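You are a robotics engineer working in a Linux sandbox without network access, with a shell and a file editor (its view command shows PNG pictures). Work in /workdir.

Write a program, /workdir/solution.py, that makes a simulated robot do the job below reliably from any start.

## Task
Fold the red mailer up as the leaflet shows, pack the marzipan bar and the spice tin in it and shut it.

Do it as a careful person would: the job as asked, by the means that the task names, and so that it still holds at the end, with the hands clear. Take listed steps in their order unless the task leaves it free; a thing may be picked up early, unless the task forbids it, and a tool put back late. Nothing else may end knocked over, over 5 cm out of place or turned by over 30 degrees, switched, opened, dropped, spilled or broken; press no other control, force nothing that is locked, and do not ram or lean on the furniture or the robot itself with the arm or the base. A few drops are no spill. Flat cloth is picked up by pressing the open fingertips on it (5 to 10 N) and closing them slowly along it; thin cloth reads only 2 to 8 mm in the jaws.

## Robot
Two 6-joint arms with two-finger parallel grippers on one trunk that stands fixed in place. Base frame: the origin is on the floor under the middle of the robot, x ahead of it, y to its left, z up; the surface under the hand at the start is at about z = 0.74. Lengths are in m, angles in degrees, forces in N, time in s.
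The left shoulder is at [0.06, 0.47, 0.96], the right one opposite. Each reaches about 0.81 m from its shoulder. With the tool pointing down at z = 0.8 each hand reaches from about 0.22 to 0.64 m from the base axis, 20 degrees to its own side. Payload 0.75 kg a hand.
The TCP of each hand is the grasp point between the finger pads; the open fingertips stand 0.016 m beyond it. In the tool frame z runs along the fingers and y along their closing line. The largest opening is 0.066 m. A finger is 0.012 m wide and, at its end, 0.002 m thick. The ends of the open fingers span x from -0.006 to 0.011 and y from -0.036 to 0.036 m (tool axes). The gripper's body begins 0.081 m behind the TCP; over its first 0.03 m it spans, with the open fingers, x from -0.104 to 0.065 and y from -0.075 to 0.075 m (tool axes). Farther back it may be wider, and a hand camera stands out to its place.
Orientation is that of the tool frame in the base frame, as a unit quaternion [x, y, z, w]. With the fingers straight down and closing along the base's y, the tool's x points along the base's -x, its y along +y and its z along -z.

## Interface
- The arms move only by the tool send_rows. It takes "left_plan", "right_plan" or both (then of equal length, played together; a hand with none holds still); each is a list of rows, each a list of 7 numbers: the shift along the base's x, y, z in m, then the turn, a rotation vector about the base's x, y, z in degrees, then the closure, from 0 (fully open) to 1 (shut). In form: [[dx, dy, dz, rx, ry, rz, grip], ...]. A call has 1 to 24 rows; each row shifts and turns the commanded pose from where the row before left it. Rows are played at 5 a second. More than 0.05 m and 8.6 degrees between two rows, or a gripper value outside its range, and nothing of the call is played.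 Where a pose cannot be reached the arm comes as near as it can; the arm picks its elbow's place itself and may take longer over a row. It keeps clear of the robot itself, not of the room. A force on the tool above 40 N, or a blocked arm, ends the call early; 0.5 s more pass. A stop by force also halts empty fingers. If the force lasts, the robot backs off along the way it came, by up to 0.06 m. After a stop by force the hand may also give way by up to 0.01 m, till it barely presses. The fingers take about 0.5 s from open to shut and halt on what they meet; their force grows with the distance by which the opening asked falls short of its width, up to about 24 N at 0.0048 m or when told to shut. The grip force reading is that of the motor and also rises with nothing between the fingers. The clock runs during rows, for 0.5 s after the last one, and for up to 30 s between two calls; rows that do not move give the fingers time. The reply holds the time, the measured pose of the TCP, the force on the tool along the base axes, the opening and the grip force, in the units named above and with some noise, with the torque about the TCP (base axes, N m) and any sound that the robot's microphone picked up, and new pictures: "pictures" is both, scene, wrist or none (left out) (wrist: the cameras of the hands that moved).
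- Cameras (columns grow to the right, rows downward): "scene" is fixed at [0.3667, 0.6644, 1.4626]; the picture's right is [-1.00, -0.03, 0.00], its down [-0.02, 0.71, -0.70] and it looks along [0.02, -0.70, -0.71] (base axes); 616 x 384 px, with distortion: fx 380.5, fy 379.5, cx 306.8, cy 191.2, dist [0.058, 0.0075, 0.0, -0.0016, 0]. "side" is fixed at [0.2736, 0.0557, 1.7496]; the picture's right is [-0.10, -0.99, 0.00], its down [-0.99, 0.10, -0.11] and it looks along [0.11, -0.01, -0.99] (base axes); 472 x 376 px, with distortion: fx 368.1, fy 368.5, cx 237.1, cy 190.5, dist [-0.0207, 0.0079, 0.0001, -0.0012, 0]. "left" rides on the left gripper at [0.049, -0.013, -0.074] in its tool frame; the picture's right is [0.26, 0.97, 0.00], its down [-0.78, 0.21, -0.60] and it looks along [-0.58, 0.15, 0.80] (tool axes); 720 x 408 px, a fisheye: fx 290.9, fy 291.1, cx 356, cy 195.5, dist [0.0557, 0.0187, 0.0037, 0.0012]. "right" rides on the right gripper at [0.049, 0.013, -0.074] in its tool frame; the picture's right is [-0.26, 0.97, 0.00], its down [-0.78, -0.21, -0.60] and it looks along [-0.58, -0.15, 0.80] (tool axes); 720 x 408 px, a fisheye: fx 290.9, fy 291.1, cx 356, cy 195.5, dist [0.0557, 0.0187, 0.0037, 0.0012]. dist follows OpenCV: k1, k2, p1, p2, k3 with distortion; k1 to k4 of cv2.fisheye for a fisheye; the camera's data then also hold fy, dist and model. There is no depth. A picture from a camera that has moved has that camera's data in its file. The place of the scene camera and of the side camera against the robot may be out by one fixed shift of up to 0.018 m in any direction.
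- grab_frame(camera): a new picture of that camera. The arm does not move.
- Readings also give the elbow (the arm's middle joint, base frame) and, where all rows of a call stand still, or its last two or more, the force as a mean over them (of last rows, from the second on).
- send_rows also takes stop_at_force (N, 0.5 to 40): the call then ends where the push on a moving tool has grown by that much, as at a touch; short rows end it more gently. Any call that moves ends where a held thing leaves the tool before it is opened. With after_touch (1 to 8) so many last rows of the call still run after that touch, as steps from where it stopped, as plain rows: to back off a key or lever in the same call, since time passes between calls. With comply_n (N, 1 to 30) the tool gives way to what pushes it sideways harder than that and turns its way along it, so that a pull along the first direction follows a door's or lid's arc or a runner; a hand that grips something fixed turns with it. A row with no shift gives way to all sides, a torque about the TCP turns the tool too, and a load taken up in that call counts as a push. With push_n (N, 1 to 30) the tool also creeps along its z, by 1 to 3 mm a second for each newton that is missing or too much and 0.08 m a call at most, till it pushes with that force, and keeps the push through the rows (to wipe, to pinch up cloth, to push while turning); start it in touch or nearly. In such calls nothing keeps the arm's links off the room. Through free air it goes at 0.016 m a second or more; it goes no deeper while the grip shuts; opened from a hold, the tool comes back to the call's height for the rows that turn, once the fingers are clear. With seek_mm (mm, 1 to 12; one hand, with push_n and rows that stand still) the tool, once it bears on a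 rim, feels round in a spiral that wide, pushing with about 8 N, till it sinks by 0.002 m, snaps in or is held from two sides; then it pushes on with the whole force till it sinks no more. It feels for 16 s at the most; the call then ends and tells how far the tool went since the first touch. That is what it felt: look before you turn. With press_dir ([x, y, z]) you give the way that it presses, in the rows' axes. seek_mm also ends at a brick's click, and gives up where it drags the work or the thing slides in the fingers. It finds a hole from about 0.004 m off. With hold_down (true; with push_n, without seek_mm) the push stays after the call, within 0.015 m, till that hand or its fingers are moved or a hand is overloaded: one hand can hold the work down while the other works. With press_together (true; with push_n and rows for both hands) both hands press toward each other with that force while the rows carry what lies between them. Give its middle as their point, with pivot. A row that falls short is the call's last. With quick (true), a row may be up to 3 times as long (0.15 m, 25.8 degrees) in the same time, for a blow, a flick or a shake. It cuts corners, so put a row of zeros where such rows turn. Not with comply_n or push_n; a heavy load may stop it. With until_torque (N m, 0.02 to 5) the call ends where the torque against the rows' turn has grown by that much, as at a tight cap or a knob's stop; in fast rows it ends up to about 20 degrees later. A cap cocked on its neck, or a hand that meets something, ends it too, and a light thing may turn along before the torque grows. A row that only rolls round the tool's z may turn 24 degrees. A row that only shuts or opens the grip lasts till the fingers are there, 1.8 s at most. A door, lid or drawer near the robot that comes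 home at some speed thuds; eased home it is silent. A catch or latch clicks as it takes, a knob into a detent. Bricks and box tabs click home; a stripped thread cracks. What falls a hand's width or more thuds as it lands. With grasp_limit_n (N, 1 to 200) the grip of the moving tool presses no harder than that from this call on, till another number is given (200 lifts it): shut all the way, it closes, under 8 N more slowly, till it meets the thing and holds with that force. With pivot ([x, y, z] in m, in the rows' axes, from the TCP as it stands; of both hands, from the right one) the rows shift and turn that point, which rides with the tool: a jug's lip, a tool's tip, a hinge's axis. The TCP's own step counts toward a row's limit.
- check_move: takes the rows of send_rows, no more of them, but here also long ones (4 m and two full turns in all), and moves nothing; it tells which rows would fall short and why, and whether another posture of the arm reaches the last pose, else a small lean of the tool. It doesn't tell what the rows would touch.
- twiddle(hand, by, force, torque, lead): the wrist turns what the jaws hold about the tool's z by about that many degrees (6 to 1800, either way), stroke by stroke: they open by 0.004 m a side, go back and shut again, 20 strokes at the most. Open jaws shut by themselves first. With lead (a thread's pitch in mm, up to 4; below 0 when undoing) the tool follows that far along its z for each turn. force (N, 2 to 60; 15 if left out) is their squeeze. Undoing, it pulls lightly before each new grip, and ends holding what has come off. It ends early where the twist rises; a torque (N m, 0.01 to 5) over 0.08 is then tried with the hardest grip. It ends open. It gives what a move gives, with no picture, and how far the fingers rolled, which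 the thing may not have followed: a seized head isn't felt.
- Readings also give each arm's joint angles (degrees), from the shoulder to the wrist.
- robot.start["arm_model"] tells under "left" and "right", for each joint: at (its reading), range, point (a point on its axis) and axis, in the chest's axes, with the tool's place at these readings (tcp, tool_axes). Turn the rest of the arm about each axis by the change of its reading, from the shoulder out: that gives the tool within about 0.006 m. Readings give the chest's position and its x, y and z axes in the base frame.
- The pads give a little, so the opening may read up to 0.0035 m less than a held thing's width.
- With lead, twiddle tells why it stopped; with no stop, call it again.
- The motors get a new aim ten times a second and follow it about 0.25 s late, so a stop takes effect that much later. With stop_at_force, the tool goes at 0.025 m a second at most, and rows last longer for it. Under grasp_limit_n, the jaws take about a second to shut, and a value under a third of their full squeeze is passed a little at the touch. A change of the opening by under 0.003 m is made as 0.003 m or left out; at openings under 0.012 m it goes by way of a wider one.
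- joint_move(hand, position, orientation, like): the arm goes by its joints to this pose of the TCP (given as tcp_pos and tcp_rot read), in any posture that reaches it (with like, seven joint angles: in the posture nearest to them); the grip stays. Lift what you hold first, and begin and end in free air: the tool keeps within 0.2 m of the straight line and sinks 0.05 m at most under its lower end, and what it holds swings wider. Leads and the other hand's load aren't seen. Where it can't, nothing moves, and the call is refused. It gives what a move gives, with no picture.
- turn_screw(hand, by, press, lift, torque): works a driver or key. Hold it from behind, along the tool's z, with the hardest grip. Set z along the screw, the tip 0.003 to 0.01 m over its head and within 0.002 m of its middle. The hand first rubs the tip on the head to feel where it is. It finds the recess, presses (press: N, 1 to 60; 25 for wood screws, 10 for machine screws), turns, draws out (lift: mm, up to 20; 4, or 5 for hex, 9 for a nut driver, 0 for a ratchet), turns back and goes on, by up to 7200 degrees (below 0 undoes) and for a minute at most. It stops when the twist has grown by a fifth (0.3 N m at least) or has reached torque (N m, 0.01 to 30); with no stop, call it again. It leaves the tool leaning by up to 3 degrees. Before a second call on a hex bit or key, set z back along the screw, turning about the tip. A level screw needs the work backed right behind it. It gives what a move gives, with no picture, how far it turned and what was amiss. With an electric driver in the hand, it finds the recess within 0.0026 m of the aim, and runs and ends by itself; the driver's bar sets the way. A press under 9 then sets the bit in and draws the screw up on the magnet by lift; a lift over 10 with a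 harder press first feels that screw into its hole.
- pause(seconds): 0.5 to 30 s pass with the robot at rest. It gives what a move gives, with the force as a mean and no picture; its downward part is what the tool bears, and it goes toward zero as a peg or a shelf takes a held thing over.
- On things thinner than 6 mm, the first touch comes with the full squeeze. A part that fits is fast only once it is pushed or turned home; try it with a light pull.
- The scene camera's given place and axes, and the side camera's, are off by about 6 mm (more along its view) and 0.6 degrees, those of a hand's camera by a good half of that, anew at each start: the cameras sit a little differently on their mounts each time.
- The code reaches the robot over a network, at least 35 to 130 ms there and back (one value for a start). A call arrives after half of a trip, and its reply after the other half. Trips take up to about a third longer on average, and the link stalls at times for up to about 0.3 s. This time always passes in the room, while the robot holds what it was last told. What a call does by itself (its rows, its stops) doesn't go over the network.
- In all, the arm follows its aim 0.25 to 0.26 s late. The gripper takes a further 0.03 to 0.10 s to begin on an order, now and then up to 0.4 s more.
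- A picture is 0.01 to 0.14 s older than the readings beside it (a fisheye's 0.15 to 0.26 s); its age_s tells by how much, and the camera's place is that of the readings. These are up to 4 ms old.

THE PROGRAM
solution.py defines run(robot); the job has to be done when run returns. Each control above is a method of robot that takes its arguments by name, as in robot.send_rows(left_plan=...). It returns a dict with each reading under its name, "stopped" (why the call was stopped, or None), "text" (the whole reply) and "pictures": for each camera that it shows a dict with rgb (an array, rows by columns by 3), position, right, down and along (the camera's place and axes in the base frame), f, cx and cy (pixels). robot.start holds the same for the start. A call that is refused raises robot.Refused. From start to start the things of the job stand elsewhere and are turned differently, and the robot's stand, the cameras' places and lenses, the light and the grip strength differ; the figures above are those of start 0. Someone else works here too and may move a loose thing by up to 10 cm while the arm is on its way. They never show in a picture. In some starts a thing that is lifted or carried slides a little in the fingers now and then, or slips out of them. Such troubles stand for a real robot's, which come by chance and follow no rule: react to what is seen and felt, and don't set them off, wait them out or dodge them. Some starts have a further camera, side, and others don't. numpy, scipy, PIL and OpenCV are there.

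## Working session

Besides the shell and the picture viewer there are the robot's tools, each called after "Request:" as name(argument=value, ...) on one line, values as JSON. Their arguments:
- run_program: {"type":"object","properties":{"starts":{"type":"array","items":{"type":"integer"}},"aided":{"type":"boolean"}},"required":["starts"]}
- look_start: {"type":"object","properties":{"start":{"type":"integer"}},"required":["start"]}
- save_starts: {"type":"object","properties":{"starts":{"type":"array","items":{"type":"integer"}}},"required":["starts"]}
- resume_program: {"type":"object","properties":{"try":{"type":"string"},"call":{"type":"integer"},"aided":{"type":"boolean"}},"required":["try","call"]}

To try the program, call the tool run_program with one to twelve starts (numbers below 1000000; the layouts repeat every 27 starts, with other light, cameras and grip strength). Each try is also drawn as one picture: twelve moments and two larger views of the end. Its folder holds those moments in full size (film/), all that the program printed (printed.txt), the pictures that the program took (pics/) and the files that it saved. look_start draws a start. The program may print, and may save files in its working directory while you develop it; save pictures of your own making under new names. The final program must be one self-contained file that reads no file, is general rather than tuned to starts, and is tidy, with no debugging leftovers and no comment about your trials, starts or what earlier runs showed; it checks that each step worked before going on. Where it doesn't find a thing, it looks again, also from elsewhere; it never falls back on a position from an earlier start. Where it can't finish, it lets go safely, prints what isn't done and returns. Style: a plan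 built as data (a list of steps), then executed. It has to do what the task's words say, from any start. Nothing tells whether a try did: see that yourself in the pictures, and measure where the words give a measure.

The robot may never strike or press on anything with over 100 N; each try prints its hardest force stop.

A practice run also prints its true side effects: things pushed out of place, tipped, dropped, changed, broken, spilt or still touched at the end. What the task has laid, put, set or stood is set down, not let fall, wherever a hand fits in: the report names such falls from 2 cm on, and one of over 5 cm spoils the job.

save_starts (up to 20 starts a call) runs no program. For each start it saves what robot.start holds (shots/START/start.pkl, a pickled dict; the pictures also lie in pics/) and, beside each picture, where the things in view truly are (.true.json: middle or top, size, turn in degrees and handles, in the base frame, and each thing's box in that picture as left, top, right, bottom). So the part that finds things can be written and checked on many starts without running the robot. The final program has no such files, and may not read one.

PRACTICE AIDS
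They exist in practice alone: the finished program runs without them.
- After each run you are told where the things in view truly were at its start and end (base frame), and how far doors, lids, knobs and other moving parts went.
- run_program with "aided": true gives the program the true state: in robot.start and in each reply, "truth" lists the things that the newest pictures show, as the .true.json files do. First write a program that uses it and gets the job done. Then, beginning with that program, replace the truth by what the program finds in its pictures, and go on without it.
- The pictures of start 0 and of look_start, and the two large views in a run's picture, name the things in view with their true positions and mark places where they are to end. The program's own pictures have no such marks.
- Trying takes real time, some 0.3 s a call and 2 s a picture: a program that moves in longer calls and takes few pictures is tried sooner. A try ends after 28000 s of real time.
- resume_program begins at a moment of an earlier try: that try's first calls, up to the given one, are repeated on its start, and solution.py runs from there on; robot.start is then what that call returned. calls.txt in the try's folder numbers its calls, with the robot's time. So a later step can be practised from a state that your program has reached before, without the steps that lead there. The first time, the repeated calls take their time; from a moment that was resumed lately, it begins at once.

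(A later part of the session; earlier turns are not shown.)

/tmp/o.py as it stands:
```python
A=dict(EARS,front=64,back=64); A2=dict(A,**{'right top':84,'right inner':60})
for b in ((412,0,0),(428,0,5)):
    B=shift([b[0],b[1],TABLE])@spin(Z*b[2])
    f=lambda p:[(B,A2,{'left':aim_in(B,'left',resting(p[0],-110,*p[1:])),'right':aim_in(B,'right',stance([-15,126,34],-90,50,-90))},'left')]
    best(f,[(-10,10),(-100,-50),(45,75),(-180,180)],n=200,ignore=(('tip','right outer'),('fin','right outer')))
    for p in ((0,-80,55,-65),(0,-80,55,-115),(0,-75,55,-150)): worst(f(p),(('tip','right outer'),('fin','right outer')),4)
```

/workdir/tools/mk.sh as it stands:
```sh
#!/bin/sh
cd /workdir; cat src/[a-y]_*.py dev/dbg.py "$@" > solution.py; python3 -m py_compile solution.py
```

```bash
cd /workdir && tools/mk.sh dev/o.py && echo built && cat dev/o.py && cat src/e_rig.py && cat dev/dbg.py
```

```text
built
STOP = 99


# ---------------------------------------------------------------- moving

FULL_OPENING = 66.0
STIFFNESS = np.array([1.3, 4.3, 3.8, 1.1, 1.0, 0.15])  # N m a degree
SHOULDER_END = 80.8
DECK = np.array([203.0, 0, 832])  # the upper front edge of what the arms stand on

MIRROR = np.diag([1.0, -1, 1, 1])


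class Trouble(Exception):
    """A step cannot go on as planned."""


class Aim:
    """A true pose of the tool, with the opening of its fingers and the force that it is to press with."""

    def __init__(self, pose, opening, force=(0, 0, 0)):
        self.pose, self.opening, self.force = pose, opening, np.array(force, float)


def aim_in(frame, hand, pose, opening=0, force=(0, 0, 0)):
    """The aim for a pose and a force that are written for the left hand; the right one takes their mirror image."""
    if hand == 'right':
        pose, force = MIRROR @ pose @ MIRROR, MIRROR[:3, :3] @ force
    return Aim(frame @ pose, opening, frame[:3, :3] @ force)


def other(hand):
    return HANDS[1 - HANDS.index(hand)]


def heading(azimuth, dip):
    return np.array([cos(dip) * cos(azimuth), cos(dip) * sin(azimuth), -sin(dip)])


def tool_at(point, along, camera_side=-X, part=TIP):
    """The tool's pose with this part of it at a point, its fingers along one way and its camera toward another."""
    along = unit(along)
    across = unit(np.cross(along, camera_side))
    pose = np.eye(4)
    pose[:3, :3] = np.c_[np.cross(across, along), across, along]
    pose[:3, 3] = point - pose[:3, :3] @ part
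    return pose


def friction_band(hand, q):
    """For waist, shoulder and elbow: by how much each sags under the arm's weight, and trails a moving command."""
    pose, axes, points = forward(hand, q)
    reach = np.linalg.norm((np.vstack([points[2:4], apply(pose, -110 * Z)]) - points[0])[:, :2], axis=1) / 100
    shoulder, elbow = reach @ [0.86, 0.36, 0.88], reach @ [-1.24, 0.36, 0.88]
    return np.array([0, 0.15 * shoulder, 0.11 * elbow]), np.array([0.14, 0.28 + 0.065 * shoulder, 0.39])


def tip_rates(hand, q):
    """How the fingertips move for a degree of each joint."""
    pose, axes, points = forward(hand, q)
    return np.cross(axes, apply(pose, TIP) - points).T * RAD


def hand_balls(pose, opening):
    """The centres and radii of balls that cover a hand."""
    balls = [(0, y, -100, 38) for y in (-52, 0, 52)] + [(48, 0, -87, 34), (-75, 0, -112, 43), (0, 0, -175, 52)]
    balls += [(x, side * (opening / 2 + y), z, radius) for side in (1, -1)
              for x, y, z, radius in ((3, 2, 10, 8), (1, 6, -10, 14), (0, 11, -32, 22), (-2, 15, -60, 30))]
    balls = np.array(balls)
    return apply(pose, balls[:, :3]), balls[:, 3]


def room_around(balls, others, panels):
    """A hand's distance from the table and what lies on it, the robot's deck, the easel, the other hand, the mailer."""
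    (centres, radii), (x, _, z) = balls, balls[0].T
    return np.array([(gap - radii).min() for gap in (
        z - TABLE - 20, np.maximum(x - DECK[0], z - DECK[2]), EASEL + 0.3 * (z - TABLE) - x,
        (np.linalg.norm(centres[:, None] - others[0], axis=2) - others[1]).min(1),
        (panels[0] @ centres.T - panels[1][..., None]).max(1).min(0))])


class Rig:
    """Moves the arms along true poses, making up for the joints' friction and give."""

    def __init__(self, robot):
        self.robot, self.holder, self.clicks, self.failures, self.astray = robot, None, 0, 0, set()
        self.estimate = Estimate({hand: inverse(read_pose(robot.start, hand))
                                  @ camera_pose(robot.start['pictures'][hand]) for hand in HANDS})
        self.bias, self.trail = {hand: np.zeros(3) for hand in HANDS}, {hand: [] for hand in HANDS}
        self.sent, self.trend, self.goal, self.force, self.load = {}, {}, {}, {}, {}
        self.take(robot.start)
        self.opening = dict(self.width)
        self.start_anew()

    def take(self, reply):
        self.reply = reply
        self.clicks += reply.get('heard', '').count('click')
        self.q = {hand: backward(hand, read_pose(reply, hand)) for hand in HANDS}
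        self.width = {hand: reply[hand + '_gripper_width'] * 1000 for hand in HANDS}

    def start_anew(self):
        """Takes the command that keeps the hands where they are as the last one."""
        self.astray = set(HANDS)
        for hand, q in self.q.items():
            self.sent[hand], self.goal[hand] = forward(hand, q - np.r_[friction_band(hand, q)[0], 0, 0, 0])[0], q
            self.trend[hand], self.force[hand], self.load[hand] = np.zeros((3, 3))

    def call(self, control, **arguments):
        """Uses one of the robot's controls that move it or let time pass."""
        try:
            self.take(getattr(self.robot, control)(**arguments))
            self.astray |= {hand for hand in HANDS if hand + ' hand out of reach' in self.reply['text']}
            cause = self.reply['stopped']
        except self.robot.Refused as refusal:
            cause = refusal
        if cause:
            self.start_anew()
            self.holder = None
            raise Trouble(f'a move was cut short ({cause})')

    def aim(self, hand, pose, opening=0, force=(0, 0, 0)):
        return aim_in(self.estimate.box, hand, pose, opening, force)

    def tool(self, hand):
        return self.estimate.tool(hand, self.q[hand])

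    def aimed(self, hand):
        return Aim(self.estimate.tool(hand, self.goal[hand]), self.opening[hand], self.force[hand])

    def miss(self, hand):
        """How far the fingertips are from their aim."""
        return apply(self.tool(hand), TIP) - apply(self.aimed(hand).pose, TIP)

    def joint_miss(self, hand):
        return np.linalg.solve(tip_rates(hand, self.goal[hand])[:, :3], self.miss(hand))

    def rows(self, hand, stations):
        """Rows that lead the joints through these stations, each with readings, opening and force."""
        rows, place = [], self.goal[hand][:3] + self.joint_miss(hand) * (not self.force[hand].any())
        for q, opening, force in stations:
            moving = abs(q[:3] - place) > 0.04
            self.trend[hand][moving] = np.sign(q[:3] - place)[moving]
            place[moving] = q[:3][moving]
            sag, trail = friction_band(hand, q)
            command = q + (force + self.load[hand]) @ tip_rates(hand, q) / RAD / 1000 / STIFFNESS
            command[:3] += self.trend[hand] * trail - sag + self.bias[hand]
            command[1] = min(command[1], SHOULDER_END)
            pose = forward(hand, command)[0]
            rows.append([*(pose[:3, 3] - self.sent[hand][:3, 3]) / 1000,
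                         *rotation_vector(pose @ inverse(self.sent[hand])), 1 - opening / FULL_OPENING])
            self.sent[hand], self.goal[hand], self.opening[hand], self.force[hand] = pose, q, opening, force
        return np.array(rows)

    def send(self, stations, **options):
        """Plays the stations; a holder stays where it presses and bears the other hand's sideways push."""
        holder = self.holder
        if holder and holder not in stations:
            stations[holder] = [(self.goal[holder], self.opening[holder],
                                 self.force[holder] * Z - (force + self.load[other(holder)]) * [1, 1, 0])
                                for _, _, force in stations[other(holder)]]
        count = max(map(len, stations.values()))
        rows = {hand: self.rows(hand, own + own[-1:] * (count - len(own))) for hand, own in stations.items()}
        parts = np.ceil(np.max([np.linalg.norm(own[:, span], axis=1) / most + 1e-9 for own in rows.values()
                                for span, most in ((slice(3), 0.048), (slice(3, 6), 8.3))], 0)).astype(int)
        for own in rows.values():
            own[:, :6] /= parts[:, None]
            own[:, 6] = np.clip(own[:, 6], 0, 1)
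        rows = {hand: np.repeat(own, parts, 0).tolist() for hand, own in rows.items()}
        for first in range(0, parts.sum(), 24):
            plans = {hand + '_plan': own[first:first + 24] for hand, own in rows.items()}
            self.call('send_rows', **plans, **options)

    def stations(self, paths, pace):
        """The stations that lead each hand's fingertips straight from aim to aim, by so many mm a row."""
        count = max(map(len, paths.values()))
        paths = {hand: [self.aimed(hand), *own, *own[-1:] * (count - len(own))] for hand, own in paths.items()}
        stations = {hand: [] for hand in paths}
        for leg in range(count):
            ends = {hand: [aim.pose @ shift(TIP) for aim in own[leg:leg + 2]] for hand, own in paths.items()}
            steps = max(max(np.linalg.norm((b - a)[:3, 3]) / pace, np.linalg.norm(rotation_vector(b @ inverse(a)))
                            / min(pace, 6)) for a, b in ends.values())
            for share in np.linspace(0, 1, int(steps) + 2)[1:]:
                for hand, own in paths.items():
                    a, b = own[leg:leg + 2]
                    stations[hand].append((self.estimate.joints(hand, blend(*ends[hand], share) @ shift(-TIP)),
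                                           a.opening + (b.opening - a.opening) * share,
                                           a.force + (b.force - a.force) * share))
        for hand, own in stations.items():
            self.trail[hand] += [(q, opening) for q, opening, _ in own]
        return stations

    def follow(self, paths, pace=6.0, **options):
        """Moves softly: a hand gives way to what it meets."""
        for hand in paths:
            self.force[hand], self.load[hand] = self.force[hand] + self.load[hand], np.zeros(3)
        self.send(self.stations(paths, pace), **options)

    def drive(self, paths, limit, pace=5.0, rows=3):
        """Moves firmly: every few rows each hand takes up, with up to so many N, the load that holds it back."""
        stations = self.stations(paths, pace)
        for first in range(0, max(map(len, stations.values())), rows):
            self.send({hand: own[first:first + rows] for hand, own in stations.items()})
            for hand in paths:
                rates, pressing = tip_rates(hand, self.goal[hand]), unit(self.force[hand])
                across = np.eye(3) - np.outer(pressing, pressing)
                give = rates / STIFFNESS @ rates.T / RAD / 1000
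                load = self.load[hand] - 0.8 * across @ np.linalg.solve(give, across @ self.miss(hand))
                self.load[hand] = load * min(1, limit / (np.linalg.norm(load) + 1e-9))

    def routes(self, aims):
        """For each hand the joint angles along its way to its aim, bowed up and outward as far as is needed."""
        shares = np.linspace(0, 1, 13)
        ways = {hand: np.linspace(self.q[hand], self.estimate.joints(hand, aims[hand].pose) if hand in aims
                                  else self.q[hand], len(shares)) for hand in HANDS}
        panels = solids(self.estimate.placed())

        def balls(hand, way):
            opening = aims[hand].opening if hand in aims else self.opening[hand]
            return [hand_balls(self.estimate.tool(hand, q), opening) for q in way]

        for hand in aims:
            others, tried = balls(other(hand), ways[other(hand)]), []
            for up, out in ((0, 0), (1, 0), (0, 1), (1, 1), (2, 0), (0, 2), (2, 1), (1, 2), (2, 2), (3, 1), (3, 3)):
                bow = np.array([out * (7 if hand == 'left' else -7), -7 * up, 2 * up, 0, 0, 0])
                way = ways[hand] + sin(shares * 180)[:, None].clip(0)**0.7 * bow
                room = np.array([room_around(*pair, panels) for pair in zip(balls(hand, way), others)])
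                wanted = np.minimum(room[0] + 40 * shares[:, None], room[-1] + 40 * shares[::-1, None]).clip(None, 18)
                tried.append(((wanted - room).max(), len(tried), way))
                if tried[-1][0] < 3:
                    break
            ways[hand] = min(tried)[2]
        return {hand: ways[hand] for hand in aims}

    def swing(self, aims):
        """Takes each hand to its aim by its joints, through free air."""
        ways = self.routes(aims)
        legs = np.max([(abs(np.diff(way, axis=0)) / [3.5, 3.5, 4.5, 9, 7, 10]).max(1) for way in ways.values()], 0)
        clock = np.r_[0, np.cumsum(legs + 1e-6)]
        shares = np.linspace(0, 1, int(clock[-1]) + 3)[1:]
        times = np.r_[(shares + (1 - cos(shares * 180)) / 2) / 2, 1, 1] * clock[-1]
        self.load.update({hand: np.zeros(3) for hand in aims})
        self.send({hand: [(np.array([np.interp(time, clock, joint) for joint in way.T]), aims[hand].opening, 0 * Z)
                          for time in times] for hand, way in ways.items()})
        for hand in aims:
            self.trail[hand] = [(self.goal[hand], self.opening[hand])]
            if hand in self.astray or abs(self.q[hand] - self.goal[hand]).max() > 2.5:
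                self.renew(hand)
        self.learn(aims, 0.3)

    def renew(self, hand):
        """Gives a free hand its whole pose anew: rows only add to the last command, which a stop may have changed."""
        pose = self.sent[hand]
        self.call('joint_move', hand=hand, position=(pose[:3, 3] / 1000).tolist(),
                  orientation=Rotation.from_matrix(pose[:3, :3]).as_quat().tolist(),
                  like=list(self.reply[hand + '_joint angles']))
        self.astray.discard(hand)

    def retrace(self, hand):
        """Takes a hand back the way that it came since its last swing, leaving out any loops."""
        trail, way = self.trail[hand], [(self.q[hand], self.opening[hand])]
        while trail:
            gaps = np.array([abs(q - way[-1][0]).max() + abs(opening - way[-1][1]) / 8 for q, opening in trail])
            index = np.argmax(gaps < gaps.min() + 0.5)
            way, trail = way + [trail[index]], trail[:index]
        self.load[hand] = np.zeros(3)
        if way[1:]:
            self.send({hand: [(q, opening, 0 * Z) for q, opening in way[1:]]})
        self.trail[hand] = []

    def learn(self, hands, gain):
        """Corrects the later commands by what these free hands have missed their aims by."""
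        for hand in hands:
            self.bias[hand] = np.clip(self.bias[hand] - gain * self.joint_miss(hand), -0.8, 0.8)

    def settle(self, hands, within=1.0):
        """Corrects free hands till their fingertips are where they were aimed."""
        for _ in range(3):
            off = [hand for hand in hands if np.linalg.norm(self.miss(hand)) > within]
            if not off:
                return
            self.learn(off, 0.7)
            self.send({hand: [(self.goal[hand], self.opening[hand], np.zeros(3))] * 2 for hand in off})

    def grip(self, hand, opening, **options):
        """Moves the fingers alone, and waits for them."""
        self.opening[hand] = opening
        self.trail[hand] += [(self.goal[hand], opening)]
        self.call('send_rows', **{hand + '_plan': [[0] * 6 + [1 - opening / FULL_OPENING]] * 2}, **options)
        return self.width[hand]

    def look(self, hand):
        picture = self.robot.grab_frame(camera=hand)['pictures'][hand]
        return View(hand, picture, self.q[hand], self.width[hand], self.estimate.mounts[hand])

# ======================= development only
import pickle, builtins, base64, zlib, time
np.set_printoptions(precision=1, suppress=True, linewidth=200, formatter={'float': lambda v: '%.1f' % v, 'int': str})
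_log = open('log.txt','w')
def log(*a): builtins.print(*a, file=_log, flush=True)
SHORT = {'front wall':'F','back wall':'B','lid':'lid','tuck flap':'tuck'}
for _a in ('left','right'):
    for _b,_c in (('front ear','fe'),('back ear','be'),('outer wall','o'),('wall top','t'),('inner wall','i'),('lid wing','w')): SHORT[_a+' '+_b]=_a[0].upper()+_c
LONG = {v: k.replace('front wall','front').replace('back wall','back').replace(' flap','').replace('outer wall','outer').replace('inner wall','inner').replace('wall top','top').replace('lid wing','wing') for k, v in SHORT.items()}
def things(r):
    T = r.get('truth') or []
    return T['things'] if isinstance(T, dict) else T
def ang(r): return {SHORT[t['name'][11:]]:t['now'] for t in things(r) if 'now' in t}
def tr(r, keys=None):
    m = [t for t in things(r) if t['name']=='red mailer']; a = ang(r)
    m = '(%.0f,%.0f,%.0f y%.0f t%s)' % (*np.array(m[0]['centre'])*1000, m[0]['yaw']+90, m[0]['tilt']) if m else ''
    return m+' '+' '.join('%s=%.1f' % (k, a[k]) for k in (keys or sorted(a)) if k in a and (keys or abs(a[k])>0.5))
class Spy:
    def __init__(s, robot): s.r = robot; s.start = robot.start; s.Refused = robot.Refused; s.n = 0; s.rig = None; s.f = open('hist.pkl','wb'); s.step = ''; s.last = robot.start; s.known = {}
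    def __getattr__(s, k):
        def f(**a):
            try: r = getattr(s.r, k)(**a)
            except s.Refused as e: log('   REFUSED', k, str(e)[:300]); raise
            s.n += 1; fr = sys._getframe(1); where = []
            while fr and fr.f_code.co_name != 'attempt': where.append('%s:%d' % (fr.f_code.co_name, fr.f_lineno)); fr = fr.f_back
            for l in r.get('text','').split('\n'):
                if not l.startswith(('stops so far','left_','right_','time_s','chest','left joints','right joints')) and k != 'grab_frame' and l: log('   TEXT', s.n, l[:200])
            if r.get('truth'): s.last = r
            s.known.update({t['name']: t for t in things(r)})
            if s.rig and 'left_tcp_pos' in r:
                g = s.rig; B = inverse(g.estimate.box)
                tips = {h: (apply(B@g.estimate.tool(h, backward(h, read_pose(r, h))), TIP), apply(B@g.aimed(h).pose, TIP)) for h in HANDS}
                pickle.dump((s.n, k, s.step, where[::-1], tips, g.estimate.place, {h: (g.sent[h], g.goal[h], g.force[h], g.load[h], g.bias[h]) for h in HANDS}, {k: v for k, v in r.items() if k not in ('pictures','text')}), s.f); s.f.flush()
            return r
        return f
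import sys
def keep(rig, index):
    d = {k: v for k, v in vars(rig).items() if k not in ('robot','reply','estimate')}
    pickle.dump((d, vars(rig.estimate), rig.robot.n, index, rig.reply['time_s'], rig.reply['left_tcp_pos'][0]), open('state_%04d.pkl' % rig.robot.n,'wb'))
def off_truth(rig, keys=()):
    E = rig.estimate; r = rig.robot.last; m = [t for t in things(r) if t['name']=='red mailer']; A = {LONG[k]: v for k, v in ang(r).items()}; B = {v: k for k, v in LONG.items()}
    s = 'place %s' % E.place
    if m: s += ' err %s t%s' % (E.place-[m[0]['centre'][0]*1000, m[0]['centre'][1]*1000, m[0]['yaw']+90], m[0]['tilt'])
    return s+' '+' '.join('%s=%.0f/%s' % (B[k], v, '%.0f' % A[k] if k in A else '?') for k, v in E.angles.items() if k in keys or k.replace('top','outer').replace('inner','outer') in keys or abs(v-A.get(k, v)) > 7)
_look = Rig.look
def look(rig, hand):
    v = _look(rig, hand); v.n = rig.robot.n; GRABS.append(v.n); return v
GRABS = []
Rig.look = look
def dump(rig, tag, views, *rest):
    pickle.dump(([(v.hand, v.n, {k: x for k, x in v.picture.items() if k != 'rgb'}, v.q, v.opening) for v in views], [vars(x) if isinstance(x, Estimate) else x for x in rest], rig.robot.last.get('truth')), open('%s_%04d.pkl' % (tag, rig.robot.n),'wb'))
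RIG = [None]
_attempt, _survey, _fitted, _press_down, _approach, _find_item, _find_held, _renew, _calibrated = attempt, survey, fitted, press_down, approach, find_item, find_held, Rig.renew, calibrated
def attempt(rig, step):
    index = PLAN.index(step); rig.robot.step = step.name
    if index >= STOP: raise SystemExit
    keep(rig, index); log('STEP', index, step.name, 'call', rig.robot.n, 't', rig.reply['time_s'])
    amiss = _attempt(rig, step)
    if amiss: log('  AMISS', amiss)
    return amiss
_glance = glance
def glance(rig, creases):
    p = rig.estimate.place; _glance(rig, creases); log('  glance', rig.robot.n, rig.estimate.place-p, off_truth(rig, creases))
def survey(rig, creases, guesses, *more):
    _survey(rig, creases, guesses, *more); log('  survey', rig.robot.n, off_truth(rig, creases))
def fitted(estimate, views, creases, starts):
    found = _fitted(estimate, views, creases, starts); ok = fits(found, views)
    dump(RIG[0], 'fit' if ok else 'nofit', views, estimate, found, creases, starts)
    b, g = found.agreement(views)
    if not ok or g > 0.08*b: log('    fit', ok, b, g, found.place)
    return found
def calibrated(estimate, views):
    for i, v in enumerate(views): v.n = GRABS[i-len(views)]
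    found = _calibrated(estimate, views); dump(RIG[0], 'cal', views, estimate, found); old = RIG[0].estimate; RIG[0].estimate = found
    log('  cal', [tuple(map(int, found.agreement([v]))) for v in views], off_truth(RIG[0])); RIG[0].estimate = old; return found
def press_down(rig, spots, force):
    try: _press_down(rig, spots, force)
    finally:
        if any(abs(rig.miss(h)).max() > 4 for h in spots): log('    pressed', rig.robot.n, *[(h[0], rig.miss(h)) for h in spots])
def approach(rig, aims):
    rig.swing(aims); views = [rig.look(hand) for hand in aims]; b, g = rig.estimate.agreement(views, 12, carried_by('lid')); dump(rig, 'app', views, rig.estimate)
    if g > 10: log('    approach', rig.robot.n, b, g)
    if g > max(25, b): raise Trouble('the mailer is not where it was')
    return views
def find_item(estimate, views, item, height=0.0):
    p = _find_item(estimate, views, item, height); rig = RIG[0]; t = rig.robot.known.get(item.name); dump(rig, 'item', views, estimate, item.name, height); d = ''
    if t and p is not None: d = p-[t['centre'][0]*1000, t['centre'][1]*1000, t['yaw']]; d[2] = (d[2]+90) % 180-90
    log('    item', rig.robot.n, item.name[:5], p, 'err', d, '' if not t or t['tilt'] < 3 else 'tilt %s' % t['tilt']); return p
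def find_held(estimate, view, item, grasp):
    g = _find_held(estimate, view, item, grasp); rig = RIG[0]; t = rig.robot.known.get(item.name); dump(rig, 'held', [view], estimate, item.name, grasp); d = ''
    if t: d = apply(estimate.tool(view.hand, view.q)@inverse(g), [0,0,9])-np.array(t['centre'])*1000
    log('    held', rig.robot.n, 'w %.1f' % rig.width[item.hand], apply(g, TIP), rotation_vector(g@inverse(grasp)), 'err', d, t and t['tilt']); return g
def renew(rig, hand):
    before = rig.q[hand]-rig.goal[hand]; _renew(rig, hand); rig.robot.n > 6 and log('    renew', rig.robot.n, hand, before, '->', rig.q[hand]-rig.goal[hand])
Rig.renew = renew
_run = run; STOP = 99; STATES = {}
def run(robot):
    spy = Spy(robot)
    if robot.start['time_s'] < 1:
        global Rig
        class Rig(Rig):
            def __init__(s, r): super().__init__(r); spy.rig = RIG[0] = s
        with suppress(SystemExit): _run(spy)
    else:
        t, p = robot.start['time_s'], robot.start['left_tcp_pos'][0]
        d, e, spy.n, index = pickle.loads(zlib.decompress(base64.b64decode(STATES[min(STATES, key=lambda k: abs(k[0]-t)+abs(k[1]-p)*100)])))[:4]
        rig = spy.rig = RIG[0] = Rig.__new__(Rig); rig.failures, rig.astray = 0, set(); vars(rig).update(d); rig.robot = spy; rig.take(robot.start); rig.estimate = Estimate(e['mounts']); vars(rig.estimate).update(e)
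        with suppress(SystemExit): log('LEFT OVER', [s.name for s in carry_out(rig, PLAN[START if 'START' in globals() else index:])])
    log('END', spy.n, RIG[0].reply['time_s'], tr(spy.last))
```

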